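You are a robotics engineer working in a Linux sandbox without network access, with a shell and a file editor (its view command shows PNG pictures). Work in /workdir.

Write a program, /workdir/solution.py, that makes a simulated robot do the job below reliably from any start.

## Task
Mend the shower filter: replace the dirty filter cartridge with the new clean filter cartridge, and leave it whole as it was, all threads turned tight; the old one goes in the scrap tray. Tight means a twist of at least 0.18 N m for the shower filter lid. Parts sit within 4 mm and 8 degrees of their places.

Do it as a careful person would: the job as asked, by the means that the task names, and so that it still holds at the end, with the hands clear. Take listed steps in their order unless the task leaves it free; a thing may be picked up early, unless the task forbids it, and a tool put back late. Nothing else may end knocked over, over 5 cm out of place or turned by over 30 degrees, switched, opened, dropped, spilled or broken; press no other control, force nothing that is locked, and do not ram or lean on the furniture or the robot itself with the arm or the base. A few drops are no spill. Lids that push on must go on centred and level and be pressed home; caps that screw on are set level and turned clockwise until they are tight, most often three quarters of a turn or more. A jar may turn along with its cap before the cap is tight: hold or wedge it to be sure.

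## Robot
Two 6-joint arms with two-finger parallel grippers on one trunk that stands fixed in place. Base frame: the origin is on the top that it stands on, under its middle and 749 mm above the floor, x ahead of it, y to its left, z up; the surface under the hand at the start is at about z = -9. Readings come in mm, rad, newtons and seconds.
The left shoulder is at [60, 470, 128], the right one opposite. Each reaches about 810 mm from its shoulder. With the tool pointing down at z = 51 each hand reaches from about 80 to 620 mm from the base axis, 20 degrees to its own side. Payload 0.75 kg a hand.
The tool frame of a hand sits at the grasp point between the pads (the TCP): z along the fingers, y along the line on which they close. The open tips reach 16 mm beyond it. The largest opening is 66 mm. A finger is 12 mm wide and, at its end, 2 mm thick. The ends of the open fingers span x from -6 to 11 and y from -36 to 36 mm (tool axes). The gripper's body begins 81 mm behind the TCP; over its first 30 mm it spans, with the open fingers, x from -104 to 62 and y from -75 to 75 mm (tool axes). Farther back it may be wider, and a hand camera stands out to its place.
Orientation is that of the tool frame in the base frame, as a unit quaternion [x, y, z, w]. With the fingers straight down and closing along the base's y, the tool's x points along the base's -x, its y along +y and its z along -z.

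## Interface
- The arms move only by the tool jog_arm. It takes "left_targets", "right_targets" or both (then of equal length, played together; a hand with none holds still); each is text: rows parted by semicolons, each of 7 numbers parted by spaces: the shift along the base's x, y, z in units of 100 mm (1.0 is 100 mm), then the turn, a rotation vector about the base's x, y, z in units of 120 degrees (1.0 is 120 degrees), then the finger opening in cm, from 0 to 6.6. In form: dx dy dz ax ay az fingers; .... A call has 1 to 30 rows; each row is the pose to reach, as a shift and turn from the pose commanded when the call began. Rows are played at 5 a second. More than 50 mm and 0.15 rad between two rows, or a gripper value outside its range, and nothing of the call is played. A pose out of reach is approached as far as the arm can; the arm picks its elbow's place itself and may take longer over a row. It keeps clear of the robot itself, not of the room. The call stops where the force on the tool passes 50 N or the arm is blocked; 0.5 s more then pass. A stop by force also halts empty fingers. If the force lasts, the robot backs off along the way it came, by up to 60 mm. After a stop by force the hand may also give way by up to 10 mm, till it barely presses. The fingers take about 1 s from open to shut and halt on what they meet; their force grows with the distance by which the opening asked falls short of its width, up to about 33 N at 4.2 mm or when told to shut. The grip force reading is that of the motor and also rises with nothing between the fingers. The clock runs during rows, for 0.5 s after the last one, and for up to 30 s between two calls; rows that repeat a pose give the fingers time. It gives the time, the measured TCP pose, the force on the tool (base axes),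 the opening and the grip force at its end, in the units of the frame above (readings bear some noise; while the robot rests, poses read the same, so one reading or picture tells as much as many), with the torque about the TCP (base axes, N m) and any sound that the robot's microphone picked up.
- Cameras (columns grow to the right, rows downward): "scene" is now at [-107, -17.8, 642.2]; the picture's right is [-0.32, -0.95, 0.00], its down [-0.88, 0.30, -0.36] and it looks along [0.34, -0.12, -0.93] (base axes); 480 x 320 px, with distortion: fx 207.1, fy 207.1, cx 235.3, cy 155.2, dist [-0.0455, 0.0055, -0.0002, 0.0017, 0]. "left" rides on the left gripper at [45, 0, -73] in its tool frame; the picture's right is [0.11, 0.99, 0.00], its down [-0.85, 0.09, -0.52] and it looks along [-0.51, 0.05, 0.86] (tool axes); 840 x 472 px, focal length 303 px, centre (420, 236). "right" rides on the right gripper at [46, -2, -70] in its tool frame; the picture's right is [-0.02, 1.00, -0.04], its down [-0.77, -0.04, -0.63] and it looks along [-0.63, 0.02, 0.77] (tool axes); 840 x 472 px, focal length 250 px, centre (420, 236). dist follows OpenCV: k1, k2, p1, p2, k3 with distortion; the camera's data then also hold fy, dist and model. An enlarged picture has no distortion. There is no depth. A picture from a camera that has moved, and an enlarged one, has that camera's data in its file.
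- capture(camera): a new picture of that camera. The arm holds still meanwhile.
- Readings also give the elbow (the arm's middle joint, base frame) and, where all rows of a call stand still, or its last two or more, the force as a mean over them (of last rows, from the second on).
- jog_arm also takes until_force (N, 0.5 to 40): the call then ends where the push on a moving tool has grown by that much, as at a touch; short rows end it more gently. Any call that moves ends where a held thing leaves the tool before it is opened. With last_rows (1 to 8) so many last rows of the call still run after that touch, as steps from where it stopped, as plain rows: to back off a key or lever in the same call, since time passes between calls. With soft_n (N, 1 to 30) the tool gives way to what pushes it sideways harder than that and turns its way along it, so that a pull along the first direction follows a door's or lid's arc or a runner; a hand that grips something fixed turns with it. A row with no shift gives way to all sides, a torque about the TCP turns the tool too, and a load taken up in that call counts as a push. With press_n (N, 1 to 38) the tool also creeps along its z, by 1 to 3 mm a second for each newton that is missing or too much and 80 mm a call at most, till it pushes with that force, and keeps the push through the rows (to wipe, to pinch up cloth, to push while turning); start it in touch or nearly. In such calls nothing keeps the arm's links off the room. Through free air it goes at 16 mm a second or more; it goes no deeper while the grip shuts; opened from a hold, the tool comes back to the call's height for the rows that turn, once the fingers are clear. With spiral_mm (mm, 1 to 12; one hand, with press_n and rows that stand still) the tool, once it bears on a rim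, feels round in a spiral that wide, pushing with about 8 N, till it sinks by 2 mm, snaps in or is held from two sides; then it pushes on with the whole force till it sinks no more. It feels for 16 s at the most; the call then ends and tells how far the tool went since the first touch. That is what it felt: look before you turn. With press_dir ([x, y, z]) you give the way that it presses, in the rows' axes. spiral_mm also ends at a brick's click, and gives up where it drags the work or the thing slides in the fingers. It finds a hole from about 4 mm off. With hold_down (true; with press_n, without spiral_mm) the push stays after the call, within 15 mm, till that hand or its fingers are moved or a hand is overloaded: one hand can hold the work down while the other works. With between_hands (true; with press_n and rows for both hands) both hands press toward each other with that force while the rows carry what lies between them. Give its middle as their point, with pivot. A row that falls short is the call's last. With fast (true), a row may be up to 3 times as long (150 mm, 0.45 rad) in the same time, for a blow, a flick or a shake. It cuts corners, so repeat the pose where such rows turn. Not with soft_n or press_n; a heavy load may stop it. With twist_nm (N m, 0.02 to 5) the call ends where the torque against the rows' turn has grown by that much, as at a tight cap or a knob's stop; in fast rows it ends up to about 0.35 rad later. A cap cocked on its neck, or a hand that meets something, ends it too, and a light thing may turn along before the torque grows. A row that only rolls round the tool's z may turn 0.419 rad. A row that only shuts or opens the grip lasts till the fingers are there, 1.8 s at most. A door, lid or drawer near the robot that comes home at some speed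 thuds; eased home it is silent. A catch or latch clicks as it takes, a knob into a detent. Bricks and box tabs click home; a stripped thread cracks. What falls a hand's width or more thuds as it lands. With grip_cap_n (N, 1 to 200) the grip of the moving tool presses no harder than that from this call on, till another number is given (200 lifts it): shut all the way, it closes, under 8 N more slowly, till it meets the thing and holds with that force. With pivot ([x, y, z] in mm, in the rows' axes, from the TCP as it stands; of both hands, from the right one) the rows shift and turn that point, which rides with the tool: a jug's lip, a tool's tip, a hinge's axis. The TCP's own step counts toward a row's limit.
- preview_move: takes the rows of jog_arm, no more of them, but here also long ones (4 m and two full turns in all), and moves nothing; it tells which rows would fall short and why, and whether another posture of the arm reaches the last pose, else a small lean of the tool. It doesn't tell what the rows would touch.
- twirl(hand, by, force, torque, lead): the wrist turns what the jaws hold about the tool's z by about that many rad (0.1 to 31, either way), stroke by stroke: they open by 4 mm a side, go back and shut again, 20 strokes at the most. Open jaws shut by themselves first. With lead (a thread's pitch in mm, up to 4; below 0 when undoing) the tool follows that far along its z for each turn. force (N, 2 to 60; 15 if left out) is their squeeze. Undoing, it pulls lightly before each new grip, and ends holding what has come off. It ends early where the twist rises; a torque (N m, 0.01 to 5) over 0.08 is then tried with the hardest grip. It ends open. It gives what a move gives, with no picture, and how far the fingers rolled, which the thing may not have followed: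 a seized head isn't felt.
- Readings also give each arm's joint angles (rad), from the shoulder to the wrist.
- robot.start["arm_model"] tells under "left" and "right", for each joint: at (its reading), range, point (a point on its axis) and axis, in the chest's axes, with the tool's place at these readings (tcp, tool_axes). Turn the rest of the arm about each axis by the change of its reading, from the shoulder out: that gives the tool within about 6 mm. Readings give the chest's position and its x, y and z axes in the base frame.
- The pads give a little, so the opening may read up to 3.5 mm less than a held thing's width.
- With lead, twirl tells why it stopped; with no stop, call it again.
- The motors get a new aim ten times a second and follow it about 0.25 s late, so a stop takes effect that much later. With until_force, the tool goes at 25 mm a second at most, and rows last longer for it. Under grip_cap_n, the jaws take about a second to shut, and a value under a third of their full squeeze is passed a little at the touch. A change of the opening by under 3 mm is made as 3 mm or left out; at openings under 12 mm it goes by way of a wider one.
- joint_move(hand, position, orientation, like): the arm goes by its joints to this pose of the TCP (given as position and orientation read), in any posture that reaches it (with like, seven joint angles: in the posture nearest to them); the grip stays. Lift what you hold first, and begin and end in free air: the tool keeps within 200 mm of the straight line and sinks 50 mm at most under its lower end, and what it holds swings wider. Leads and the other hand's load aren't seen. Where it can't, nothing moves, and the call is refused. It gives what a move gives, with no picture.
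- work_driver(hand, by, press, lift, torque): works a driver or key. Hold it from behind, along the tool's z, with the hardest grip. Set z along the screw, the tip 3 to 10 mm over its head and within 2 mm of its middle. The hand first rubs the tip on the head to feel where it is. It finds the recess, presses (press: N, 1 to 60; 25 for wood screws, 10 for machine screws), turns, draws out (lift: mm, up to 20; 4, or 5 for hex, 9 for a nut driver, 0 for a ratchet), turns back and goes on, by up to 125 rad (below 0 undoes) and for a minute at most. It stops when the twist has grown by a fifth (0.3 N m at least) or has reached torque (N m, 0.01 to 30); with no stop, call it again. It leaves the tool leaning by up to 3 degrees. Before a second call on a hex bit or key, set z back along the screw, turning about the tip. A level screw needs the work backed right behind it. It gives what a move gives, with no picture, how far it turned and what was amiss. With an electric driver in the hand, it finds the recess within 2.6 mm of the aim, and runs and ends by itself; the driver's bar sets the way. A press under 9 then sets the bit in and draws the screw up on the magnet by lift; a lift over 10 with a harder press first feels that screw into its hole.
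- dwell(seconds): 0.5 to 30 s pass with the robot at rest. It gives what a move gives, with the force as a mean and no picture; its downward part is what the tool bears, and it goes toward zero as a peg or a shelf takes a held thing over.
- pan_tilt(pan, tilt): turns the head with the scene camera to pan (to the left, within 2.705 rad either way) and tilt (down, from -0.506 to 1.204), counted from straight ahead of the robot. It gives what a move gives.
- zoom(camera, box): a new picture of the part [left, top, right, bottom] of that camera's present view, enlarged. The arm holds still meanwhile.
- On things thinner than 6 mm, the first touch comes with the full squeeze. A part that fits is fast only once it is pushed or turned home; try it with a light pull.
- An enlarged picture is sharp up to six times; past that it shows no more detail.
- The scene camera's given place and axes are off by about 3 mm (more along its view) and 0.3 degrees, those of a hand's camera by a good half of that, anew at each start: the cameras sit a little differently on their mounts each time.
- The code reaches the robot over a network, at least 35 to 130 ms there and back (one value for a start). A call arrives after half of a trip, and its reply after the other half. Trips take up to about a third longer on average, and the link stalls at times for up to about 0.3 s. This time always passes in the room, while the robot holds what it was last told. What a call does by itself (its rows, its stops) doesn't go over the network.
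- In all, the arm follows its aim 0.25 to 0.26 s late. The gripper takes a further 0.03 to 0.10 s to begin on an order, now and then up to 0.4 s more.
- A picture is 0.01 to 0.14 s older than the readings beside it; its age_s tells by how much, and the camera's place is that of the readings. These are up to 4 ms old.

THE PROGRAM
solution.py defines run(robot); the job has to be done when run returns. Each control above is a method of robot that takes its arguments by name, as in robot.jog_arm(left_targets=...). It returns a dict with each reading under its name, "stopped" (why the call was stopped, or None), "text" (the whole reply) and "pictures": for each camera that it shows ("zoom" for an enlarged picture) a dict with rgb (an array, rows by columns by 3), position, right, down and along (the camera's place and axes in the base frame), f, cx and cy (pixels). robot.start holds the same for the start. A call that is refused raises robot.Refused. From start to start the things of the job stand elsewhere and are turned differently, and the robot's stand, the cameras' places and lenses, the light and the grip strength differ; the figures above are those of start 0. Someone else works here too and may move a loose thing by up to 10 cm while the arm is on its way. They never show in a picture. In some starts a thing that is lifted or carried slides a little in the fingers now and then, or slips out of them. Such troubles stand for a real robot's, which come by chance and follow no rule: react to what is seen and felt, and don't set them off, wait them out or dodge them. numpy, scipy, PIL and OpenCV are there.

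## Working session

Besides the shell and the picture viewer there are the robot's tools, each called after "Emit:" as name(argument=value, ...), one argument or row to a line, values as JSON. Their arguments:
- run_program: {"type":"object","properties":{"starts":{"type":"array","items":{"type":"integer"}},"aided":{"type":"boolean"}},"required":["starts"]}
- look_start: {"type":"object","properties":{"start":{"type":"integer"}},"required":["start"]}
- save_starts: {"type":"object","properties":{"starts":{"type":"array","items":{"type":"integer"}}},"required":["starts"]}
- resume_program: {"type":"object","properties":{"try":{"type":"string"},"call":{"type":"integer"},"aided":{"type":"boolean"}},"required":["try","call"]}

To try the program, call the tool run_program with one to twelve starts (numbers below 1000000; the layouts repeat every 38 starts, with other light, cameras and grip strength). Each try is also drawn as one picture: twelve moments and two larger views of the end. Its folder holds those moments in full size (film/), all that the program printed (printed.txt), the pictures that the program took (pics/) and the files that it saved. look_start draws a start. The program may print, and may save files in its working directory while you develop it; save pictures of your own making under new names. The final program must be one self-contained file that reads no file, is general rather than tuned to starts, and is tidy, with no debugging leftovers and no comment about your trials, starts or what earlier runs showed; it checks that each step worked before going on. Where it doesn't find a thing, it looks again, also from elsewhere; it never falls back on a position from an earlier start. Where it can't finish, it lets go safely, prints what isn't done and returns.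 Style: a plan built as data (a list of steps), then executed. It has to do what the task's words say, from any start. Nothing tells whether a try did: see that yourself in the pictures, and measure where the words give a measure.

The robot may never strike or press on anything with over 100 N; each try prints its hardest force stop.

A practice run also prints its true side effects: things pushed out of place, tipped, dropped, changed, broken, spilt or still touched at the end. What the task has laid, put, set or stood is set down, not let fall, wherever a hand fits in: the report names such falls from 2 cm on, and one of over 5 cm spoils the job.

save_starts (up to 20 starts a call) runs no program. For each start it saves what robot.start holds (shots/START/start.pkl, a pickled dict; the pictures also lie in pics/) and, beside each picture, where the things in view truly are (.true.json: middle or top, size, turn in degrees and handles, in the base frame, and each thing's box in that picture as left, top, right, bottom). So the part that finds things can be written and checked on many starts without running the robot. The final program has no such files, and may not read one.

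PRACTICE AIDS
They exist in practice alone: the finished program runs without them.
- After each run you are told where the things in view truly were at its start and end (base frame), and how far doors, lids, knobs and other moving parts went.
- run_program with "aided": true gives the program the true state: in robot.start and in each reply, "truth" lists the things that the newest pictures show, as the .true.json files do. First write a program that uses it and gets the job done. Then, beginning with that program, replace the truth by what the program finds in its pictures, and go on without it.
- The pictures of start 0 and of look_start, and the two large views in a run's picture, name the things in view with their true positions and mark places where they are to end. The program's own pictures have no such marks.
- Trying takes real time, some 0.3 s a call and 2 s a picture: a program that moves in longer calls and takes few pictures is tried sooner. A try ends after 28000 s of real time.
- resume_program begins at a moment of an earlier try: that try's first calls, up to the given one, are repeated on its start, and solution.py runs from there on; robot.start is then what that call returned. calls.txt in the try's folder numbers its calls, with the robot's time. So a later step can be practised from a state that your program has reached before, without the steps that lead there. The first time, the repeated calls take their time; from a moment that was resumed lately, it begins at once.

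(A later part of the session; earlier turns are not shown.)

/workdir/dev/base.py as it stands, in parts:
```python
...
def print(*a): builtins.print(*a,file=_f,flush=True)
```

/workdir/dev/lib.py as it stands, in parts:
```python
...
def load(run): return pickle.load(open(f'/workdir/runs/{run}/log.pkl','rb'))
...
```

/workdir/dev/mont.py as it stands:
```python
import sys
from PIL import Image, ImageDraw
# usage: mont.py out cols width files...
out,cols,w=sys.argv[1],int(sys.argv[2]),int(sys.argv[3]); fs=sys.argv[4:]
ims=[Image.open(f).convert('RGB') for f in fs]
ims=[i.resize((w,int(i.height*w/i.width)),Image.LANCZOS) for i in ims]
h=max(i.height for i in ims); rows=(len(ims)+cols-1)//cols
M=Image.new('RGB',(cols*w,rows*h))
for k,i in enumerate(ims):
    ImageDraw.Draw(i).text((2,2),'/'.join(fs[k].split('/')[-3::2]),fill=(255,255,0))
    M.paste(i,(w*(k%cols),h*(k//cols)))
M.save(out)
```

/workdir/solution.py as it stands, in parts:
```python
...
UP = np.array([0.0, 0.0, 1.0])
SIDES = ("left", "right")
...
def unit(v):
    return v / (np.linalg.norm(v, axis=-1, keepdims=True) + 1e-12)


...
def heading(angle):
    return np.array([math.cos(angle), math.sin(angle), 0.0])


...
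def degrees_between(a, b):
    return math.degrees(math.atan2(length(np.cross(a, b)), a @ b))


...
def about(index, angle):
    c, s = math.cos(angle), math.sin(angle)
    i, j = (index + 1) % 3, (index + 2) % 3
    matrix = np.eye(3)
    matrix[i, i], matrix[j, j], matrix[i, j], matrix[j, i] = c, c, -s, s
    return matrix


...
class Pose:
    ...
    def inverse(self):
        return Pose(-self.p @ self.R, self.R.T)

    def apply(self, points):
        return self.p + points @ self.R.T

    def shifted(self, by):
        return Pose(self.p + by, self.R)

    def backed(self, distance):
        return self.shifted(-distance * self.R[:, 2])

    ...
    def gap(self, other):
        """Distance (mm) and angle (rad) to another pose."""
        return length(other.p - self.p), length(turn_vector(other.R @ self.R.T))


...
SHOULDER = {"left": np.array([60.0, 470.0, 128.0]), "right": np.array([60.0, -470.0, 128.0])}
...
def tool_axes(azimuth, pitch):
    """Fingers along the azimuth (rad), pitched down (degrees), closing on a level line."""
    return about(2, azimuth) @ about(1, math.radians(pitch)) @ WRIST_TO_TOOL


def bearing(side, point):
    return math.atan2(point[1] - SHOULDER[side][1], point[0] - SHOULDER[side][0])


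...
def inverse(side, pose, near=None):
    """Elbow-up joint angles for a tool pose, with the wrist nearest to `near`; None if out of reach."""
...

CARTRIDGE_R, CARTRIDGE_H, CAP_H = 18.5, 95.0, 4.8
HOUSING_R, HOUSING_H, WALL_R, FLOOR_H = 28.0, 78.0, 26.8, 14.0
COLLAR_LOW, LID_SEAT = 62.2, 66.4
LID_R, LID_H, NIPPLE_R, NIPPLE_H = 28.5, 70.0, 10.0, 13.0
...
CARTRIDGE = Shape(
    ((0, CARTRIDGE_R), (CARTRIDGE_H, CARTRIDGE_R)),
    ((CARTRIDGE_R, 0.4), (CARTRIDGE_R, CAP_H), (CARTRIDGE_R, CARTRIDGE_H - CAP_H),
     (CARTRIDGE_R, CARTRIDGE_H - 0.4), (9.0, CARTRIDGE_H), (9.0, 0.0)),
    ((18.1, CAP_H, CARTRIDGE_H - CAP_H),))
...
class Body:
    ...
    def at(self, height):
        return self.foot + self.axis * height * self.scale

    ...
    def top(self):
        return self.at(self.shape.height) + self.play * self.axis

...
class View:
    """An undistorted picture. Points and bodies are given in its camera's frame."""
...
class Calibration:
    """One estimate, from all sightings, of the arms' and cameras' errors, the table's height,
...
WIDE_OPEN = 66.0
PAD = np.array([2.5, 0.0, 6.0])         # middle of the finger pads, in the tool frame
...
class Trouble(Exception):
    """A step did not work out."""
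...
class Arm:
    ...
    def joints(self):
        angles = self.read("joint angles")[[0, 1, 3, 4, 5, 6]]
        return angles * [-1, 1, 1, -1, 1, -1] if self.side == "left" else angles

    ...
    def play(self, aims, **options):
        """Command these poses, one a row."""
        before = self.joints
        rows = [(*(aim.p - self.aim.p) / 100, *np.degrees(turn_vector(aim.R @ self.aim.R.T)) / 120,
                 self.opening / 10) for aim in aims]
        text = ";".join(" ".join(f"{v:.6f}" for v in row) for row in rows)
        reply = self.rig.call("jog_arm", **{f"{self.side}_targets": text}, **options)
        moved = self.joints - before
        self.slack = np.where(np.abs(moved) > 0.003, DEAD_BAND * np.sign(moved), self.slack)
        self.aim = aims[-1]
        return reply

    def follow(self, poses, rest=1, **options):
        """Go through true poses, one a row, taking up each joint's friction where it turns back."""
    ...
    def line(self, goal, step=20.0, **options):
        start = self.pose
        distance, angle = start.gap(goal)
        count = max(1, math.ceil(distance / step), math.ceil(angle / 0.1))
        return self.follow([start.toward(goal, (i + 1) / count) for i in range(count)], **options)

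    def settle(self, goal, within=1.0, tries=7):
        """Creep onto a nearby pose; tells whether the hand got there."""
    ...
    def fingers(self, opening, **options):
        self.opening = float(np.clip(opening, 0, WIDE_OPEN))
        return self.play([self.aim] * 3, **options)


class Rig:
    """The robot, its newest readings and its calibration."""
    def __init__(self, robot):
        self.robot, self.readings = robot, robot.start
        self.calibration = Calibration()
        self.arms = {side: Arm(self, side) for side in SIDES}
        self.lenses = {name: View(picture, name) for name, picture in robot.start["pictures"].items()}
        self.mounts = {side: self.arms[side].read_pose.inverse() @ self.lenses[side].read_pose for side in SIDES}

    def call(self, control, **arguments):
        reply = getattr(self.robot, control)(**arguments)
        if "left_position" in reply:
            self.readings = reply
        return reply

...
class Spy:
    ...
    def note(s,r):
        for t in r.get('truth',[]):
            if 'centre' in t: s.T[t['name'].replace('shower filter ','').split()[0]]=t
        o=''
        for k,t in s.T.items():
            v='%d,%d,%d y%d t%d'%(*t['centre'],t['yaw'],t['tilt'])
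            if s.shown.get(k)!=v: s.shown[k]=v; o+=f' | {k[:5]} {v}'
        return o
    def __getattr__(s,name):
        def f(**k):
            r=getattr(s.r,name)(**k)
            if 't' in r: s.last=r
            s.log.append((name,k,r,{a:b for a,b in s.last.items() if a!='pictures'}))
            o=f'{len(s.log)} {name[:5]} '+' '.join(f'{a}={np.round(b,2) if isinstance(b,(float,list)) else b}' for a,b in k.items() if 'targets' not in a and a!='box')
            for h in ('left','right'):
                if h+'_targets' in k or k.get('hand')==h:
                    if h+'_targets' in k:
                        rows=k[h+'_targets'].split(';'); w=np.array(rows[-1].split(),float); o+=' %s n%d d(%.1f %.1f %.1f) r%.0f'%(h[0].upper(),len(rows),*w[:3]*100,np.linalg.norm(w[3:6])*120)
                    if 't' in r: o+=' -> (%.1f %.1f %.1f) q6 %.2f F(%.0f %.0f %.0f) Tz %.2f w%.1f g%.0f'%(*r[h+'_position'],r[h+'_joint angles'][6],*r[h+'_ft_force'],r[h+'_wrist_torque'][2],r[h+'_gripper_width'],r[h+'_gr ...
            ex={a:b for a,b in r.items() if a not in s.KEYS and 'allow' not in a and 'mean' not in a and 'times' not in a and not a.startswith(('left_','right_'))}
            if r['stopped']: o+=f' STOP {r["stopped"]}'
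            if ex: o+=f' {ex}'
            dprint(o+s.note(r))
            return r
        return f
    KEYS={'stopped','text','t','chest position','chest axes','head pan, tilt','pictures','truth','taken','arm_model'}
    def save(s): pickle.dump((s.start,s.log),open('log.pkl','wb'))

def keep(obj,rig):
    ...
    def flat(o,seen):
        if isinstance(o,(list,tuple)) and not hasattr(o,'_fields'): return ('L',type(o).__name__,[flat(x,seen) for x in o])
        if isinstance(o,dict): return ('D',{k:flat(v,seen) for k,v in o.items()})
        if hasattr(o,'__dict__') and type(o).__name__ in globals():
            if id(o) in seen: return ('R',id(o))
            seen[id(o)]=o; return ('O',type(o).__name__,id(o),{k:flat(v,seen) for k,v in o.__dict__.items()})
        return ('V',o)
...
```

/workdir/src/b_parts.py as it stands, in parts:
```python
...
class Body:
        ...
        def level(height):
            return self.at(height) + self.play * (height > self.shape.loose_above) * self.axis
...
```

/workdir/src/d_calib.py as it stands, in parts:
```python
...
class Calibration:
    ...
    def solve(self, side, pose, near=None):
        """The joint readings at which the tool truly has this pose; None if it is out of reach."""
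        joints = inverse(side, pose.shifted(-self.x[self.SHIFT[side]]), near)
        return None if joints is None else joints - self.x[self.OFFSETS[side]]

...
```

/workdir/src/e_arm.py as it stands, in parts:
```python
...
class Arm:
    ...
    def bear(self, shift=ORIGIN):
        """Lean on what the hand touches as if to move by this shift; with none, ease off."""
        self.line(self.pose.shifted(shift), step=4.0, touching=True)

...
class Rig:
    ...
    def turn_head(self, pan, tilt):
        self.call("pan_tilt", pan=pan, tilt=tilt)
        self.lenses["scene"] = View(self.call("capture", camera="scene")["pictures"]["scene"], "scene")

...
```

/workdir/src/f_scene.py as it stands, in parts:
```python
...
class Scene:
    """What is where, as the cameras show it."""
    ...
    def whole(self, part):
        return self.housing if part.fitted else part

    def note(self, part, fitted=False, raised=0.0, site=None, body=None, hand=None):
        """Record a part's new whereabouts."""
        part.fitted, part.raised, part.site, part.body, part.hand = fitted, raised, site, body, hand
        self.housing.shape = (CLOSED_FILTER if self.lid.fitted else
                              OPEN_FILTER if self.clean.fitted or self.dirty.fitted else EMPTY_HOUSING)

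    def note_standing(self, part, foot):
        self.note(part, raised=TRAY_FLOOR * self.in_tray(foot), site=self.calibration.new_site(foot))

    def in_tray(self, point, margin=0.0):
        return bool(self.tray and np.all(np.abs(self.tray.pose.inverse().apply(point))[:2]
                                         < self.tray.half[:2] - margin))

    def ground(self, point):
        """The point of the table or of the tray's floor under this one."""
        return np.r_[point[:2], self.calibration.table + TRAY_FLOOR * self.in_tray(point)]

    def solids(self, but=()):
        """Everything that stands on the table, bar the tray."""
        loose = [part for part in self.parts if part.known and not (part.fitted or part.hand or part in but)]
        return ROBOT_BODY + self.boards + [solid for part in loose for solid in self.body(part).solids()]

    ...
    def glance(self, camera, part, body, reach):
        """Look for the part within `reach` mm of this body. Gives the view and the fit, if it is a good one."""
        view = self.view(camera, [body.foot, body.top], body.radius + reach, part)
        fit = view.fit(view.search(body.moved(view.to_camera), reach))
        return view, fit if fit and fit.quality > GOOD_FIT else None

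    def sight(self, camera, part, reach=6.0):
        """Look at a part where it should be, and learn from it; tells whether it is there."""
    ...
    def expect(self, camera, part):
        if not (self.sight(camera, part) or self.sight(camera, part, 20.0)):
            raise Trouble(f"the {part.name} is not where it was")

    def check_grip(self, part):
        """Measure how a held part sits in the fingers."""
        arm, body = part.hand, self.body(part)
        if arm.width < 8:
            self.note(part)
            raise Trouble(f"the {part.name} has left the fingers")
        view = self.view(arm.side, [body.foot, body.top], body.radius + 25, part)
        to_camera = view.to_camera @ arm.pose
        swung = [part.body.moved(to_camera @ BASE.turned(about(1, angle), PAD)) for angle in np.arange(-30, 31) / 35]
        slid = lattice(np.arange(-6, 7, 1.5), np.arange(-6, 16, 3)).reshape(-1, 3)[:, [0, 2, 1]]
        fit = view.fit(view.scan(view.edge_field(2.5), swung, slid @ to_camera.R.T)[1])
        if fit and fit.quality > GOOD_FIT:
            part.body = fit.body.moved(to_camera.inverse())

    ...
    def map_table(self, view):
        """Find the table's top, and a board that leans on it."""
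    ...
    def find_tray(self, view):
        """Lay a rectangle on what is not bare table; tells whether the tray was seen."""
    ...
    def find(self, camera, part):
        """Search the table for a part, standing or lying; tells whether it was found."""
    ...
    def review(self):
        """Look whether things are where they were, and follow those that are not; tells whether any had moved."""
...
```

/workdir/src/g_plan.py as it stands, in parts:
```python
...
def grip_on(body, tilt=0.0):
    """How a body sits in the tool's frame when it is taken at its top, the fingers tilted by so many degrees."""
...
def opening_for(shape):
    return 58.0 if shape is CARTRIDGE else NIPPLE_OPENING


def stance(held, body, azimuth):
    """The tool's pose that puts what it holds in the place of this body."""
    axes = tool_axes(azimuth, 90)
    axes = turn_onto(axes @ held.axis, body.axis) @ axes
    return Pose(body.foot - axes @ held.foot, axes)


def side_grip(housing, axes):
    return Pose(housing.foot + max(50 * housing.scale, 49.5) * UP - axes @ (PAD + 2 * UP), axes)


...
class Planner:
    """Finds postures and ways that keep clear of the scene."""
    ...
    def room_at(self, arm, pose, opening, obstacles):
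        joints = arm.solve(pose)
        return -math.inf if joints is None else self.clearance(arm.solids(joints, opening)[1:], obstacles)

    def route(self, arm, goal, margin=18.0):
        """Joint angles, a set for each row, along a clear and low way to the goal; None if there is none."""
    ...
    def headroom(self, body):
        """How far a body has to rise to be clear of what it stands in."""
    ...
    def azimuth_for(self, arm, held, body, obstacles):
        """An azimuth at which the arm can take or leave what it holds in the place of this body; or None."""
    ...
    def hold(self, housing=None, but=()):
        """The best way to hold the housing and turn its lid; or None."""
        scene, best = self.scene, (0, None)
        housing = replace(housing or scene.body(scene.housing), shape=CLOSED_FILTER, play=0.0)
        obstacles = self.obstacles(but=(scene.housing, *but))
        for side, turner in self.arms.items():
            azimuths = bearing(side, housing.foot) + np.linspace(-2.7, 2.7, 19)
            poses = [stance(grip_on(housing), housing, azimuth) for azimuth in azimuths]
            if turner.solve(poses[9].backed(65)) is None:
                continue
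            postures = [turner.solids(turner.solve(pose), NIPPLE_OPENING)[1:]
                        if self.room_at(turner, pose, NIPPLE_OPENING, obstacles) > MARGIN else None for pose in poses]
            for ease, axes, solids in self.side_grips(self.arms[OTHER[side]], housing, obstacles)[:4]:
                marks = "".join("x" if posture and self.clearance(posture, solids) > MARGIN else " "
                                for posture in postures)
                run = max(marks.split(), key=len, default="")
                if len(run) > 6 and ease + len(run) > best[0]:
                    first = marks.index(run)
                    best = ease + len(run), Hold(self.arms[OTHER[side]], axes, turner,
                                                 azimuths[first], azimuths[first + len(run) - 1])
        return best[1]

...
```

```bash
cd /workdir && cat > src/h_job.py <<'E'
# ----------------------------------------------------------------- the job

TILTS = (0, 15, 30, 45)                     # of the fingers against a standing cartridge, in degrees
LYING_TILTS = (-50, -60, -40, -70, 60, 70)
THREAD_PITCH, THREAD_TURNS = 2.0, 3.6
TRIES = 6


class Job:
    """The robot's skills, and the steps of the repair that are made of them."""

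    def __init__(self, robot):
        self.rig = Rig(robot)
        self.arms, self.calibration = self.rig.arms, self.rig.calibration
        self.scene = Scene(self.rig)
        self.planner = Planner(self.scene)
        self.at_work = []       # the arms whose fingers are round a part
        self.home = None        # the site where the filter stood before it was moved for room
        self.tight = False

    # -- moving

    def travel(self, arm, goal, margin=18.0):
        path = self.planner.route(arm, goal, margin) or self.planner.route(arm, goal, margin / 2)
        if path is None:
            raise Trouble(f"the {arm.side} arm has no clear way")
        arm.follow(path)

    @staticmethod
    def rest_pose(arm):
        return Pose(SHOULDER[arm.side] + [210, 0, 150], tool_axes(0, 90))

    def is_parked(self, arm):
        return arm.pose.gap(self.rest_pose(arm))[0] < 40

    def park(self, arm):
        self.withdraw(arm)
        if not self.is_parked(arm):
            self.travel(arm, self.rest_pose(arm))

    def withdraw(self, arm, distance=STAND_OFF):
        """Ease off, open the fingers and draw them back."""
        if arm in self.at_work:
            arm.bear()
            if arm.opening == 0:
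                arm.fingers(float(np.clip(arm.width + 19, NIPPLE_OPENING, WIDE_OPEN)))
            self.at_work.remove(arm)
            arm.line(arm.pose.backed(distance), step=8.0)

    # -- looking

    def look_from_all_round(self, sees, what):
        """Call sees(camera) from one viewpoint after another until it succeeds."""
        if sees("scene"):
            return
        for arm, swing in itertools.product(self.arms.values(), (0.5, 1.0)):
            azimuth = -swing * np.sign(SHOULDER[arm.side][1])
            path = self.planner.route(arm, Pose(SHOULDER[arm.side] + 330 * heading(azimuth) + 130 * UP,
                                                tool_axes(azimuth, 75)))
            if path:
                arm.follow(path)
                seen = sees(arm.side)
                self.park(arm)
                if seen or sees("scene"):
                    return
        raise Trouble(f"the {what} is not to be seen")

    def search(self, part):
        self.look_from_all_round(lambda camera: self.scene.find(camera, part), part.name)

    def make_sure_nothing_moved(self):
        if self.scene.review():
            raise Trouble("something has been moved")

    # -- taking and leaving

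    def shut_on(self, arm, width, what):
        arm.fingers(0.0)
        if not -5.5 < arm.width - width * self.calibration.scale < 2.5:
            raise Trouble(f"the fingers did not shut on the {what}")

    def reach_for(self, arm, part, tilt, azimuth):
        """Bring the open fingers round a part's top, looking again on the way."""
        def grip():
            body = self.scene.body(part)
            return stance(grip_on(body, tilt), body, azimuth)

        arm.fingers(opening_for(part.shape))
        self.travel(arm, grip().backed(STAND_OFF))
        self.scene.expect(arm.side, part)
        arm.settle(grip().backed(STAND_OFF - 15), 1.5, height_within=3.0)
        self.scene.expect(arm.side, part)
        self.at_work.append(arm)
        arm.settle(grip())

    def take_hold(self, arm, part):
        """Note that the part, which the fingers have shut on, is now in the hand."""
        body = self.scene.body(part).moved(arm.pose.inverse())
        self.scene.note(part, body=replace(body, foot=body.foot * [1, 0, 1], axis=unit(body.axis * [1, 0, 1])), hand=arm)

    def lift(self, part):
        """Raise a held part clear of what it stands in."""
        arm = part.hand
        arm.line(arm.pose.shifted(self.planner.headroom(self.scene.body(part)) * UP), step=6.0)
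        self.scene.check_grip(part)

    def pick(self, arm, part, tilt, azimuth):
        self.reach_for(arm, part, tilt, azimuth)
        self.shut_on(arm, 2 * (CARTRIDGE_R if part.shape is CARTRIDGE else NIPPLE_R), part.name)
        self.take_hold(arm, part)
        self.lift(part)

    def poised(self, part, foot, azimuth):
        """The tool's pose at which a held part stands upright on this point."""
        return stance(part.body, replace(part.body, foot=foot, axis=UP), azimuth)

    def carry(self, part, place, azimuth=None):
        """Carry a held part to just over a place. Gives the azimuth at which it arrives."""
        scene, there = self.scene, replace(part.body, foot=place, axis=UP)
        if azimuth is None:
            but = (scene.housing,) if place[2] > self.calibration.table + 2 * TRAY_FLOOR else ()
            azimuth = self.planner.azimuth_for(part.hand, part.body, there, self.planner.obstacles(but, part.hand))
            if azimuth is None:
                raise Trouble(f"the {part.name} cannot be brought there as it is held")
        self.travel(part.hand, self.poised(part, place + self.planner.headroom(there) * UP, azimuth))
        scene.check_grip(part)
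        return azimuth

    def lower(self, part, level):
        """Lower a held part as if to a little under this level. Gives how far over the level it comes to rest."""
        arm = part.hand
        arm.bear((level - 6 - self.scene.body(part).foot[2]) * UP)
        return self.scene.body(part).foot[2] - level

    def set_down(self, part, place):
        """Stand a held part on the table or in the tray."""
        arm, scene, into_tray = part.hand, self.scene, self.scene.in_tray(place)
        azimuth = self.carry(part, place)
        moved = scene.review()
        if into_tray:
            scene.find_tray(scene.view(arm.side, [place], 200))
            if not scene.in_tray(place, 36):
                return self.set_down(part, scene.ground(scene.tray.pose.p))
        elif moved:
            raise Trouble("something has been moved")
        arm.settle(self.poised(part, place + 8 * UP, azimuth), 2.5, height_within=3.0)
        if self.lower(part, place[2]) < -3:
            self.lower(part, place[2] - 5)
        scene.check_grip(part)
        body = scene.body(part)
        if body.foot[2] > place[2] + 5 or degrees_between(body.axis, UP) > 8:
            raise Trouble(f"the {part.name} does not stand on its place")
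        scene.note_standing(part, body.foot)
        self.withdraw(arm)
        scene.expect(arm.side, part)

    def shift(self, part, places, tilts):
        """Stand a part on the first of the places that an arm can bring it to."""
        transfer = self.planner.transfer(part, places, tilts)
        if transfer is None:
            raise Trouble(f"no arm can move the {part.name}")
        self.start(transfer, part)
        self.set_down(part, transfer.place)

    def start(self, transfer, part):
        self.park(self.arms[OTHER[transfer.arm.side]])
        self.pick(transfer.arm, part, transfer.tilt, transfer.azimuth)

    def make_ready(self, part, place, tilts, sides=SIDES, keep_free=()):
        """Stand the part up and bring it within reach, if need be. Gives the transfer to the place."""
        planner, body = self.planner, self.scene.body(part)
        transfer = planner.transfer(part, [place], tilts, sides=sides) if body.axis[2] > 0.5 else None
        if transfer is None:
            spots = (spot for spot in planner.spots(part, (body.foot + place) / 2, keep_free)[:150:3]
                     if planner.transfer(part, [place], tilts, replace(body, foot=spot, axis=UP), sides))
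            self.shift(part, list(itertools.islice(spots, 25)), TILTS if body.axis[2] > 0.5 else LYING_TILTS)
            transfer = planner.transfer(part, [place], tilts, sides=sides)
        if transfer is None:
            raise Trouble(f"the {part.name} is out of reach")
        return transfer

    # -- holding and turning

    def hold_housing(self, hold):
        arm, scene = hold.holder, self.scene

        def grip():
            return side_grip(scene.body(scene.housing), hold.axes)

        self.park(hold.turner)
        arm.fingers(WIDE_OPEN)
        self.travel(arm, grip().backed(STAND_OFF).shifted(30 * UP))
        self.make_sure_nothing_moved()
        scene.expect(arm.side, scene.housing)
        arm.settle(grip().backed(STAND_OFF - 5), 1.5, height_within=2.5)
        scene.expect(arm.side, scene.housing)
        self.at_work.append(arm)
        arm.settle(grip(), 1.3)
        self.shut_on(arm, 2 * WALL_R, "housing")
        arm.bear(-3 * UP)
        scene.note_standing(scene.housing, scene.body(scene.housing).foot)
        scene.expect(arm.side, scene.housing)

    def plan_hold(self):
        hold = self.planner.hold()
        if hold is None:
            raise Trouble("there is no room to hold the filter")
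        return hold

    def stroke(self, hold, angle):
        """Turn the gripped lid by this angle (anticlockwise), following its thread."""
        arm, lid = hold.turner, self.scene.body(self.scene.lid)
        centring = (lid.top - arm.pose.apply(PAD)) * [1, 1, 0]
        arm.bear(0.5 * centring + (0.5 if angle > 0 else -2.5) * UP)
        arm.roll(-angle, THREAD_PITCH * angle / (2 * math.pi))

    def grip_again(self, hold, azimuth):
        """Let go of the lid, swing the hand round above it, and grip it anew."""
        arm, scene = hold.turner, self.scene
        gripped = arm.pose.apply(PAD)
        self.withdraw(arm, 17.0)
        lid = scene.body(scene.lid)
        arm.roll(arm.solve(stance(grip_on(lid), lid, azimuth))[5] - arm.joints[5])
        lid = replace(lid, foot=lid.foot + gripped - lid.top + 1.0 * UP)
        view, fit = scene.glance(arm.side, scene.housing, lid, 8.0)
        if fit is None:
            raise Trouble("the lid is not where it was left")
        lid = fit.body.moved(view.to_camera.inverse())
        if degrees_between(lid.axis, UP) > 8:
            raise Trouble("the lid sits askew")
        lid = replace(lid, foot=lid.top - LID_H * lid.scale * UP, axis=UP)
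        scene.lid.raised = (lid.foot[2] - self.calibration.table) / lid.scale
        self.at_work.append(arm)
        arm.settle(stance(grip_on(lid), lid, azimuth))
        self.shut_on(arm, 2 * NIPPLE_R, "lid")

    def unscrew(self, hold):
        arm, scene = hold.turner, self.scene
        self.reach_for(arm, scene.lid, 0, hold.least)
        self.shut_on(arm, 2 * NIPPLE_R, "lid")
        sweep = hold.most - hold.least
        for count in range(math.ceil(THREAD_TURNS * 2 * math.pi / sweep)):
            if count:
                self.grip_again(hold, hold.least)
            self.stroke(hold, sweep)
        arm.bear(14 * UP)
        scene.view(hold.holder.side, [scene.body(scene.housing).middle], 100)
        self.take_hold(arm, scene.lid)
        self.lift(scene.lid)

    # -- the steps

    def survey(self):
        scene = self.scene
        for arm in self.arms.values():
            arm.line(self.rest_pose(arm), step=25.0)
        self.rig.turn_head(0.0, 1.2)
        scene.map_table(scene.view("scene", WORKSPACE))
        self.search(scene.housing)
        self.search(scene.clean)
        self.look_from_all_round(lambda camera: scene.find_tray(scene.view(camera, WORKSPACE)), "scrap tray")

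    def calibrate(self):
        """Look at the parts with each hand from several postures."""
        scene = self.scene
        for side, arm in self.arms.items():
            looks = 0
            for pitch, swing, roll in ((50, 0, 0), (45, 0.6, 0), (45, -0.6, 0), (85, 0, -1.3), (65, 0, 1.3),
                                       (45, 0, -1.3), (40, 0, 1.3), (30, 0.5, 0), (30, -0.5, 0), (30, 0, 0)):
                middle = scene.body(scene.housing).middle
                pose = Pose(middle, tool_axes(bearing(side, middle) + swing, pitch) @ about(2, roll))
                pose = pose.backed(135 if looks else 200)
                if looks < 5 and self.planner.room_at(arm, pose, WIDE_OPEN, self.planner.obstacles(arm=arm)) > 25:
                    self.travel(arm, pose, 30.0)
                    looks += scene.sight(side, scene.housing)
            self.park(arm)

    def make_room(self):
        scene, planner = self.scene, self.planner
        scene.review()
        if planner.hold():
            return
        housing, hold = scene.body(scene.housing), planner.hold(but=(scene.clean,))
        if hold:
            spots = planner.spots(scene.clean, scene.body(scene.clean).foot, self.holder_room(hold))
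            return self.shift(scene.clean, spots[:40], TILTS)
        spots = (spot for spot in planner.spots(scene.housing, housing.foot, room=15)
                 if all(planner.hold(replace(housing, foot=spot + 8 * heading(angle))) for angle in (0, 2.1, 4.2)))
        if self.home is None:
            self.home = scene.housing.site
        self.move_filter(list(itertools.islice(spots, 3)))

    def move_filter(self, places):
        transfer = self.planner.transfer(self.scene.housing, places, (0,))
        if transfer is None:
            raise Trouble("no arm can move the filter")
        self.start(transfer, self.scene.housing)
        self.set_down(self.scene.housing, transfer.place)

    def holder_room(self, hold):
        grip = side_grip(self.scene.body(self.scene.housing), hold.axes)
        return [solid for pose in (grip, grip.backed(STAND_OFF))
                for solid in hold.holder.solids(hold.holder.solve(pose), WIDE_OPEN)]

    def take_lid_off(self):
        scene, hold = self.scene, self.plan_hold()
        self.hold_housing(hold)
        self.unscrew(hold)
        spots = self.planner.spots(scene.lid, scene.body(scene.housing).foot, self.holder_room(hold))
        obstacles = self.planner.obstacles(arm=hold.turner)
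        spot = next(spot for spot in spots if self.planner.azimuth_for(
            hold.turner, scene.lid.body, replace(scene.lid.body, foot=spot, axis=UP), obstacles) is not None)
        self.set_down(scene.lid, spot)
        self.withdraw(hold.holder)
        scene.note_standing(scene.housing, scene.body(scene.housing).foot)
        scene.expect(hold.holder.side, scene.housing)
        self.park(hold.holder)

    def scrap_dirty_cartridge(self):
        scene = self.scene
        transfer = self.make_ready(scene.dirty, scene.ground(scene.tray.pose.p), TILTS)
        self.start(transfer, scene.dirty)
        self.set_down(scene.dirty, transfer.place)

    def fit_clean_cartridge(self):
        scene, part = self.scene, self.scene.clean
        transfer = self.make_ready(part, scene.body(scene.housing).at(FLOOR_H), TILTS)
        self.start(transfer, part)
        arm, azimuth = transfer.arm, self.carry(part, transfer.place)
        scene.expect(arm.side, scene.housing)
        housing = scene.body(scene.housing)
        arm.settle(self.poised(part, housing.top + 6 * UP, azimuth), 1.0, part.body.foot, 2.5)
        if self.lower(part, housing.top[2] - 5) > 2:
            raise Trouble("the cartridge has met the housing's rim")
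        arm.settle(self.poised(part, housing.at(FLOOR_H + 20), azimuth), 1.3, part.body.foot, 3.0)
        if self.lower(part, housing.at(FLOOR_H)[2]) > 3:
            raise Trouble("the cartridge does not go down into its seat")
        scene.note(part, True, FLOOR_H)
        self.withdraw(arm)
        scene.expect(arm.side, scene.housing)

    def put_lid_on(self):
        scene, hold = self.scene, self.plan_hold()
        arm, lid = hold.turner, scene.lid
        self.hold_housing(hold)
        body = scene.body(lid)
        azimuth = self.planner.azimuth_for(arm, grip_on(body), body, self.planner.obstacles((lid,), arm))
        self.pick(arm, lid, 0, azimuth)
        rim = scene.body(scene.housing).at(HOUSING_H)
        self.carry(lid, rim, hold.most)
        for offset in [ORIGIN] + [1.8 * heading(angle) for angle in range(6)]:
            arm.settle(self.poised(lid, rim + offset + 4 * UP, hold.most), 0.6, lid.body.foot, 2.0)
            scene.view(hold.holder.side, [rim], 100)
            if self.lower(lid, rim[2] - 5) < 2.5:
                break
        scene.view(hold.holder.side, [rim], 100)
        self.hold = hold


E
cat > dev/spy.py <<'E'


import builtins, pickle, traceback
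np.set_printoptions(precision=1,suppress=True,linewidth=200)
_out=open('out.txt','w')
def dprint(*a): builtins.print(*a,file=_out,flush=True)
class Spy:
    def __init__(s,robot):
        global SPY; SPY=s
        s.r=robot; s.start=robot.start; s.Refused=robot.Refused; s.n=0; s.last=robot.start; s.T={}; s.shown={}
        s.note(robot.start)
    def note(s,r):
        for t in r.get('truth',[]):
            if 'centre' in t: s.T[t['name'].replace('shower filter ','').split()[0]]=t
        o=''
        for k,t in s.T.items():
            v='%d,%d,%d y%d t%d'%(*t['centre'],t['yaw'],t['tilt'])
            if s.shown.get(k)!=v: s.shown[k]=v; o+=f' | {k[:5]} {v}'
        return o
    def __getattr__(s,name):
        def f(**k):
            r=getattr(s.r,name)(**k); s.n+=1
            if 't' in r: s.last=r
            o=f'  {s.n} {name[:4]} '+' '.join(f'{a}={np.round(b,2) if isinstance(b,(float,list)) else b}' for a,b in k.items() if 'targets' not in a and a!='box')
            for h in ('left','right'):
                if h+'_targets' in k:
                    rows=k[h+'_targets'].split(';'); w=np.array(rows[-1].split(),float); o+='%s n%d d(%.1f %.1f %.1f) r%.0f'%(h[0].upper(),len(rows),*w[:3]*100,np.linalg.norm(w[3:6])*120)
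                    if 't' in r: o+=' > (%.1f %.1f %.1f) q%.2f F(%.0f %.0f %.0f) T%.2f w%.1f'%(*r[h+'_position'],r[h+'_joint angles'][6],*r[h+'_ft_force'],r[h+'_wrist_torque'][2],r[h+'_gripper_width'])
            ex={a:b for a,b in r.items() if a not in s.KEYS and 'allow' not in a and 'mean' not in a and 'times' not in a and not a.startswith(('left_','right_'))}
            if r['stopped']: o+=f' STOP {r["stopped"]}'
            if ex: o+=f' EXTRA {ex}'
            dprint(o+s.note(r))
            return r
        return f
    KEYS={'stopped','text','t','chest position','chest axes','head pan, tilt','pictures','truth','taken','arm_model','stops so far'}

def keep(obj,rig,name='state'):
    r=rig.robot; rig.robot=None
    def flat(o,seen):
        for g in ('CARTRIDGE','LID','EMPTY_HOUSING','OPEN_FILTER','CLOSED_FILTER'):
            if o is globals()[g]: return ('G',g)
        if isinstance(o,(list,tuple)) and not hasattr(o,'_fields'): return ('L',type(o).__name__,[flat(x,seen) for x in o])
        if isinstance(o,dict): return ('D',{k:flat(v,seen) for k,v in o.items()})
        if hasattr(o,'__dict__') and type(o).__name__ in globals():
            if id(o) in seen: return ('R',id(o))
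            seen[id(o)]=o; return ('O',type(o).__name__,id(o),{k:flat(v,seen) for k,v in o.__dict__.items() if k not in('rgb','dx','dy')})
        return ('V',o)
    pickle.dump(flat(obj,{}),open(name+'.pkl','wb')); rig.robot=r
def restore(path):
    def build(f,seen):
        if f[0]=='G': return globals()[f[1]]
        if f[0]=='L': return (list if f[1]=='list' else tuple)([build(x,seen) for x in f[2]])
        if f[0]=='D': return {k:build(v,seen) for k,v in f[1].items()}
        if f[0]=='R': return seen[f[1]]
        if f[0]=='O':
            o=object.__new__(globals()[f[1]]); seen[f[2]]=o
            o.__dict__.update({k:build(v,seen) for k,v in f[3].items()}); return o
        return f[1]
    return build(pickle.load(open(path,'rb')),{})

def hook(cls,name,before=None,after=None):
    if not hasattr(cls,name): return
    f=getattr(cls,name)
    def g(*a,**k):
        if before: dprint(before(*a,**k))
        r=f(*a,**k)
        if after: dprint(after(r,*a,**k))
        return r
    setattr(cls,name,g)
def terr(S,part,body=None):
    k={'filter':'housing'}.get(part.name,part.name.split()[0]); t=SPY.T.get(k)
    if not t or not part.known: return ''
    b=body or S.body(part); c=b.at(39) if k=='housing' else b.middle
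    return ' err %s'%(c-t['centre'])
_fit=View.fit
def _f(s,*a,**k):
    global LASTFIT; r=_fit(s,*a,**k); LASTFIT='none' if r is None else 'q%.2f pl%.1f~%.1f'%(r.quality,r.body.play,r.play_sd); return r
View.fit=_f
_su=Calibration.surprise; SU=[]
def _s(s,x): r=_su(s,x); SU.append(round(r,1)); return r
Calibration.surprise=_s
def _sight(r,S,cam,part,*a):
    o=f' sight {cam} {part.name} {r} {LASTFIT} su{SU}'+terr(S,S.whole(part)); SU.clear(); return o
hook(Scene,'sight',after=_sight)
hook(Scene,'find',after=lambda r,S,cam,part:f'# find {cam} {part.name} {r}'+terr(S,part))
hook(Scene,'review',after=lambda r,S:'# review MOVED' if r else ' review ok')
hook(Scene,'check_grip',after=lambda r,S,p:f' grip {p.name} {LASTFIT} top{p.body.top} ax{np.degrees(p.body.axis[:2])}'+terr(S,p))
hook(Job,'lower',after=lambda r,J,p,l:f'# lower {p.name} {r:.1f}'+terr(J.scene,p))
hook(Job,'pick',before=lambda J,a,p,t,az:f'# pick {p.name} {a.side} tilt {t}')
hook(Job,'hold_housing',before=lambda J,h:f'# hold {h.holder.side} range {h.most-h.least:.1f}')
hook(Job,'grip_again',after=lambda r,J,h,az:f' regrip {LASTFIT} play {(J.scene.lid.raised-LID_SEAT)*J.calibration.scale:.1f}')
def showcal(c):
    sd=np.sqrt(np.diag(c.spread))
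    dprint('# table %.1f~%.1f scale %.3f'%(c.table,sd[0],c.scale),*['%s %s~%s'%(h[0],np.degrees(c.x[c.OFFSETS[h]]),np.degrees(sd[c.OFFSETS[h]])) for h in SIDES])
E
cat > dev/exp8.py <<'E'
def run(robot):
    robot=Spy(robot); job=Job(robot)
    try:
        for s in 'survey calibrate make_room take_lid_off scrap_dirty_cartridge fit_clean_cartridge put_lid_on'.split():
            dprint('## ',s,robot.n,robot.last['t']); keep(job,job.rig,s); getattr(job,s)()
            if s in('calibrate','put_lid_on'): showcal(job.calibration)
        keep(job,job.rig,'end')
    except Exception: dprint('#',traceback.format_exc()[-700:].replace('\n','\n#'))
E
cat > dev/mk.sh <<'E'
#!/bin/sh
cd /workdir; cat src/[a-y]_*.py dev/spy.py dev/$1.py > solution.py; python3 -m py_compile solution.py
E
chmod +x dev/mk.sh; dev/mk.sh exp8
```

```text
(no output)
```

Emit:
run_program(
  starts=[1,8],
  aided=true,
)

```text
start 1: the program ran to its end; ended at 115 s after 45 calls; force stops 0; side effects: none; picture: runs/025_start1/film.png
truly, at the start (base frame, mm): shower filter housing middle [200.0, 39.0, 41.0], turned 75.0 degrees; clean filter cartridge middle [222.0, 189.0, 50.0], turned 126.0 degrees; shower filter lid middle [200.0, 39.0, 108.0], turned -173.0 degrees; dirty filter cartridge middle [200.0, 39.0, 65.0], turned 75.0 degrees; scrap tray top [88.0, -157.0, 3.0], turned 80.0 degrees; scrap tray middle [88.0, -157.0, 13.0], turned 80.0 degrees
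truly, at the end (base frame, mm): shower filter housing middle [200.0, 39.0, 41.0], turned 75.0 degrees; clean filter cartridge middle [222.0, 189.0, 50.0], turned 126.0 degrees; shower filter lid middle [200.0, 39.0, 108.0], turned -173.0 degrees; dirty filter cartridge middle [200.0, 39.0, 65.0], turned 75.0 degrees; scrap tray top [88.0, -157.0, 3.0], turned 80.0 degrees; scrap tray middle [88.0, -157.0, 13.0], turned 80.0 degrees

start 8: the program ran to its end; ended at 265 s after 138 calls; force stops 0; side effects: sf old is still touched; picture: runs/025_start8/film.png
truly, at the start (base frame, mm): shower filter housing middle [199.0, -115.0, 31.0], turned -141.0 degrees; clean filter cartridge middle [107.0, -126.0, 39.0], turned -108.0 degrees; shower filter lid middle [199.0, -115.0, 90.0], turned 30.0 degrees; dirty filter cartridge middle [199.0, -115.0, 52.0], turned -141.0 degrees; scrap tray top [48.0, 158.0, -2.0], turned -90.0 degrees; leaflet middle [422.0, -152.0, 122.0], turned -87.0 degrees
truly, at the end (base frame, mm): shower filter housing middle [196.0, -116.0, 31.0], turned -140.0 degrees; clean filter cartridge middle [107.0, -126.0, 39.0], turned -108.0 degrees; shower filter lid middle [206.0, -207.0, 27.0], turned -27.0 degrees; dirty filter cartridge middle [46.0, 156.0, 84.0], turned -155.0 degrees; scrap tray top [48.0, 158.0, -2.0], turned -90.0 degrees; scrap tray middle [48.0, 158.0, 10.0], turned -90.0 degrees; leaflet middle [422.0, -152.0, 122.0], turned -87.0 degrees
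```

```bash
cd /workdir && for r in runs/025*; do echo == $r; grep -v '^  ' $r/out.txt | cut -c1-200; done
```

```text
== runs/025_start1
##  survey 0 0.0
 sight scene filter True q0.73 pl1.6~0.6 su[2.1] err [-0.3 -1.1 -3.5]
# find scene filter True err [-0.3 -1.1 -3.5]
 sight scene clean cartridge True q0.66 pl0.0~1.5 su[0.6] err [ 1.2  1.2 -3.3]
# find scene clean cartridge True err [ 1.2  1.2 -3.3]
##  calibrate 12 8.2
 sight left filter True q0.66 pl0.6~0.3 su[0.7] err [ 1.3 -0.5 -5. ]
 sight left filter True q0.63 pl0.6~0.2 su[3.2] err [-0.  -0.9 -2.8]
 sight left filter True q0.67 pl0.2~0.2 su[2.6] err [ 0.7 -0.9 -3.7]
 sight left filter True q0.60 pl1.6~1.0 su[1.4] err [ 1.3 -0.9 -4.5]
 sight left filter True q0.59 pl1.8~0.4 su[1.5] err [ 1.5 -0.9 -4.9]
 sight right filter True q0.41 pl3.7~0.4 su[3.6] err [ 1.8 -1.6 -8.6]
 sight right filter True q0.56 pl5.2~0.3 su[7.1, 4.3] err [-15.8  -6.4  -8.4]
 sight right filter False q0.10 pl5.6~1.3 su[] err [-15.8  -6.4  -8.4]
 sight right filter False q0.31 pl-0.6~0.5 su[] err [-15.8  -6.4  -8.4]
 sight right filter True q0.53 pl6.2~0.2 su[7.5, 4.0] err [-3.6  2.7 -7.8]
 sight right filter False q0.38 pl5.1~0.2 su[] err [-3.6  2.7 -7.8]
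 sight right filter False q0.47 pl6.4~0.4 su[7.6, 6.5] err [-3.6  2.7 -7.8]
 sight right filter True q0.52 pl6.1~0.3 su[5.2, 1.9] err [-13.5   7.2  -6.3]
# table -7.2~3.0 scale 1.075 l [-0.6  0.5  0.1 -0.  -2.1 -1. ]~[0.8 0.2 0.3 0.1 0.2 0.4] r [-0.2 -0.  -0.2 -0.4  4.4  0.3]~[0.7 0.3 0.4 0.7 0.5 0.8]
##  make_room 42 106.6
 sight scene filter True q0.57 pl3.3~0.7 su[4.8] err [-2.6 -1.6 -4.9]
 review ok
##  take_lid_off 44 106.6
# hold right range 5.4
# e_lid_off
#    self.hold_housing(hold)
#    ~~~~~~~~~~~~~~~~~^^^^^^
#  File "solution.py", line 1737, in g
#    r=f(*a,**k)
#  File "solution.py", line 1504, in hold_housing
#    self.travel(arm, grip().backed(STAND_OFF).shifted(30 * UP))
#    ~~~~~~~~~~~^^^^^^^^^^^^^^^^^^^^^^^^^^^^^^^^^^^^^^^^^^^^^^^^
#  File "solution.py", line 1339, in travel
#    arm.follow(path)
#    ~~~~~~~~~~^^^^^^
#  File "solution.py", line 699, in follow
#    self.play(aims + aims[-1:])
#    ~~~~~~~~~^^^^^^^^^^^^^^^^^^
#  File "solution.py", line 689, in play
#    raise Trouble(f"the {self.side} arm was held up: {hindrance}")
#<run_path>.Trouble: the right arm was held up: right hand out of reach, approached as far as the arm can
#
== runs/025_start8
##  survey 0 0.0
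 sight scene filter True q0.77 pl1.0~0.5 su[1.3] err [-0.5 -0.9 -0.1]
# find scene filter True err [-0.5 -0.9 -0.1]
 sight scene clean cartridge True q0.82 pl0.0~1.5 su[1.2] err [-1.3 -0.2 -0.3]
# find scene clean cartridge True err [-1.3 -0.2 -0.3]
##  calibrate 12 5.0
 sight left filter True q0.71 pl1.1~0.3 su[1.1] err [-0.6 -0.5 -2.8]
 sight left filter True q0.68 pl0.9~0.2 su[3.6] err [-2.7  0.2 -0.4]
 sight left filter True q0.64 pl1.4~0.3 su[1.4] err [-2.7  0.3 -0.9]
 sight left filter True q0.59 pl0.9~0.2 su[3.1] err [-2.  -0.1 -2.1]
 sight left filter True q0.61 pl0.2~0.2 su[0.8] err [-1.6 -0.2 -2.7]
 sight right filter True q0.71 pl0.8~0.3 su[1.4] err [-2.1 -1.5 -3.2]
 sight right filter True q0.66 pl0.5~0.2 su[2.0] err [-1.8 -1.3 -3.2]
 sight right filter True q0.65 pl0.2~0.2 su[3.1] err [-0.5 -1.1 -5.1]
 sight right filter True q0.59 pl2.6~1.0 su[2.9] err [-0.1 -0.8 -5.4]
 sight right filter True q0.60 pl1.9~0.3 su[1.9] err [-0.4 -0.8 -5.1]
# table -10.4~2.8 scale 0.932 l [-0.2  0.6  0.1 -1.5 -2.3  3.1]~[0.6 0.2 0.3 0.1 0.2 0.4] r [-0.3  0.5  0.2  0.9  0.4  0.8]~[0.8 0.2 0.2 0.1 0.2 0.4]
##  make_room 35 81.8
 review ok
##  take_lid_off 36 81.8
# hold left range 5.4
 review ok
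 sight left filter True q0.71 pl0.0~0.2 su[2.9] err [-0.8 -0.8 -4.1]
 sight left filter True q0.73 pl0.2~0.3 su[1.0] err [-0.6 -0.8 -4.2]
 sight left filter True q0.59 pl0.0~0.4 su[0.9] err [-1.1 -0.9 -4.2]
 sight right lid True q0.59 pl1.5~1.2 su[1.7] err [-1.  -0.8 -4.1]
 sight right lid True q0.56 pl1.6~1.1 su[1.4] err [-1.1 -0.9 -3.9]
 regrip q0.61 pl0.0~1.5 play 3.3
 regrip q0.62 pl0.0~1.5 play 5.2
 regrip q0.60 pl0.0~1.5 play 6.9
 regrip q0.53 pl0.0~1.5 play 6.6
 grip lid q0.37 pl0.0~1.5 top[ 4.4  0.  19.5] ax[-0.8 -0. ] err [  0.8   0.7 -17.5]
 grip lid q0.35 pl0.0~1.5 top[ 4.4  0.  19.5] ax[-0.8 -0. ] err [ -1.7  -2.7 -17.2]
 review ok
# lower lid -5.5 err [ -1.8  -3.2 -17.1]
# lower lid -6.4 err [ -2.5  -3.8 -17.1]
 grip lid q0.33 pl0.0~1.5 top[ 4.4  0.  19.5] ax[-0.8 -0. ] err [ -2.5  -3.8 -17.1]
 sight right lid True q0.70 pl0.0~1.5 su[1.5] err [-0.8 -1.1 -3.3]
 sight left filter True q0.67 pl-0.7~0.2 su[1.6] err [-0.4 -0.4 -3.5]
##  scrap_dirty_cartridge 121 233.5
# pick dirty cartridge left tilt 15
 sight left dirty cartridge True q0.72 pl0.5~0.2 su[1.3] err [-0.4 -0.9 -3.6]
 sight left dirty cartridge True q0.71 pl0.5~0.2 su[1.1] err [-0.3 -1.  -3.7]
 grip dirty cartridge q0.74 pl0.0~1.5 top[-0.5 -0.2 -6.4] ax[-15.   -0.4] err [-0.6 -2.3 -3.3]
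 grip dirty cartridge q0.75 pl0.0~1.5 top[-0.6 -0.1 -6.3] ax[-15.   -0.4] err [ 3.3 -0.1 -1. ]
 review ok
# ttr(job,s)()
#                                                                  ~~~~~~~~~~~~~~^^
#  File "solution.py", line 1635, in scrap_dirty_cartridge
#    self.set_down(scene.dirty, transfer.place)
#    ~~~~~~~~~~~~~^^^^^^^^^^^^^^^^^^^^^^^^^^^^^
#  File "solution.py", line 1455, in set_down
#    return self.set_down(part, scene.ground(scene.tray.pose.p))
#           ~~~~~~~~~~~~~^^^^^^^^^^^^^^^^^^^^^^^^^^^^^^^^^^^^^^^
#  File "solution.py", line 1450, in set_down
#    azimuth = self.carry(part, place)
#  File "solution.py", line 1436, in carry
#    raise Trouble(f"the {part.name} cannot be brought there as it is held")
#<run_path>.Trouble: the dirty cartridge cannot be brought there as it is held
#
```

```bash
cd /workdir && ls runs/025_start1/pics | grep png | tr '\n' ' '; tail -22 runs/025_start1/out.txt | grep EXTRA | cut -c1-400; python3 dev/mont.py dev/v.png 4 480 runs/025_start1/pics/0{26,28,30,32,34,36,38,40}_*.png $(ls runs/025_start8/pics/*.png | tail -4)
```

```text
000_left.png 000_right.png 000_scene.png 005_scene.png 006_zoom.png 007_zoom.png 008_zoom.png 009_zoom.png 010_zoom.png 011_zoom.png 012_zoom.png 013_zoom.png 016_zoom.png 018_zoom.png 022_zoom.png 025_zoom.png 028_zoom.png 032_zoom.png 035_zoom.png 038_zoom.png 041_zoom.png 044_zoom.png 047_zoom.png 050_zoom.png 054_zoom.png 057_zoom.png 058_zoom.png   45 jog_ R n30 d(161.5 287.7 -154.9) r83 > (485.8 -316.7 131.7) q-0.32 F(0 1 4) T0.00 w65.9 EXTRA {'right hand out of reach, approached as far as the arm can': "row 27 (row 27: the arm can't take that pose from this posture; short by 8.0 mm and 0.035 rad)"}Traceback (most recent call last):
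  File "/workdir/dev/mont.py", line 5, in <module>
    ims=[Image.open(f).convert('RGB') for f in fs]
         ~~~~~~~~~~^^^
    fp = builtins.open(filename, "rb")
FileNotFoundError: [Errno 2] No such file or directory: 'runs/025_start1/pics/026_*.png'
```

```bash
cd /workdir && python3 dev/mont.py dev/v.png 4 480 runs/025_start1/pics/0{32,35,38,41,44,47,50,54}_*.png $(ls runs/025_start8/pics/*.png | tail -4); sed -n 30,60p runs/025_start1/out.txt | grep jog | cut -c1-120
```

```text
  22 jog_ L n28 d(-12.9 44.5 -14.2) r150 > (188.4 98.6 189.3) q-1.32 F(4 -8 3) T0.10 w65.9
  24 jog_ L n27 d(77.0 374.1 89.1) r148 > (264.5 470.8 278.0) q-0.02 F(-0 -1 -5) T-0.10 w65.9
  25 jog_ R n20 d(-102.8 387.8 -59.9) r83 > (168.6 -85.4 221.3) q-0.00 F(0 1 4) T-0.06 w65.9
  27 jog_ R n15 d(81.3 35.8 -63.3) r32 > (241.5 -51.1 149.1) q-1.53 F(-6 -5 0) T-0.08 w65.9
  29 jog_ R n18 d(-69.3 81.4 45.9) r57 > (178.9 30.4 194.8) q-1.30 F(-1 -7 -2) T0.09 w65.9
  31 jog_ R n28 d(-4.8 -44.8 -9.8) r151 > (169.8 -9.9 183.0) q1.29 F(2 10 2) T0.09 w65.9
  33 jog_ R n28 d(-12.3 -39.4 -24.1) r151 > (159.1 -51.5 161.6) q-1.30 F(1 8 0) T-0.04 w65.9
  35 jog_ R n28 d(11.5 -5.0 -4.7) r150 > (171.4 -56.3 157.9) q1.07 F(3 6 0) T0.05 w65.9
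  37 jog_ R n30 d(69.1 -19.3 -38.4) r93 > (234.5 -77.7 120.4) q-2.10 F(-6 -4 1) T-0.09 w65.9
  39 jog_ R n30 d(-58.6 8.0 27.3) r25 > (184.4 -68.0 145.9) q0.24 F(5 7 -1) T-0.02 w65.9
  40 jog_ R n5 d(-19.2 -2.9 -14.4) r2 > (164.9 -72.1 140.3) q0.01 F(1 2 4) T0.05 w65.9
```

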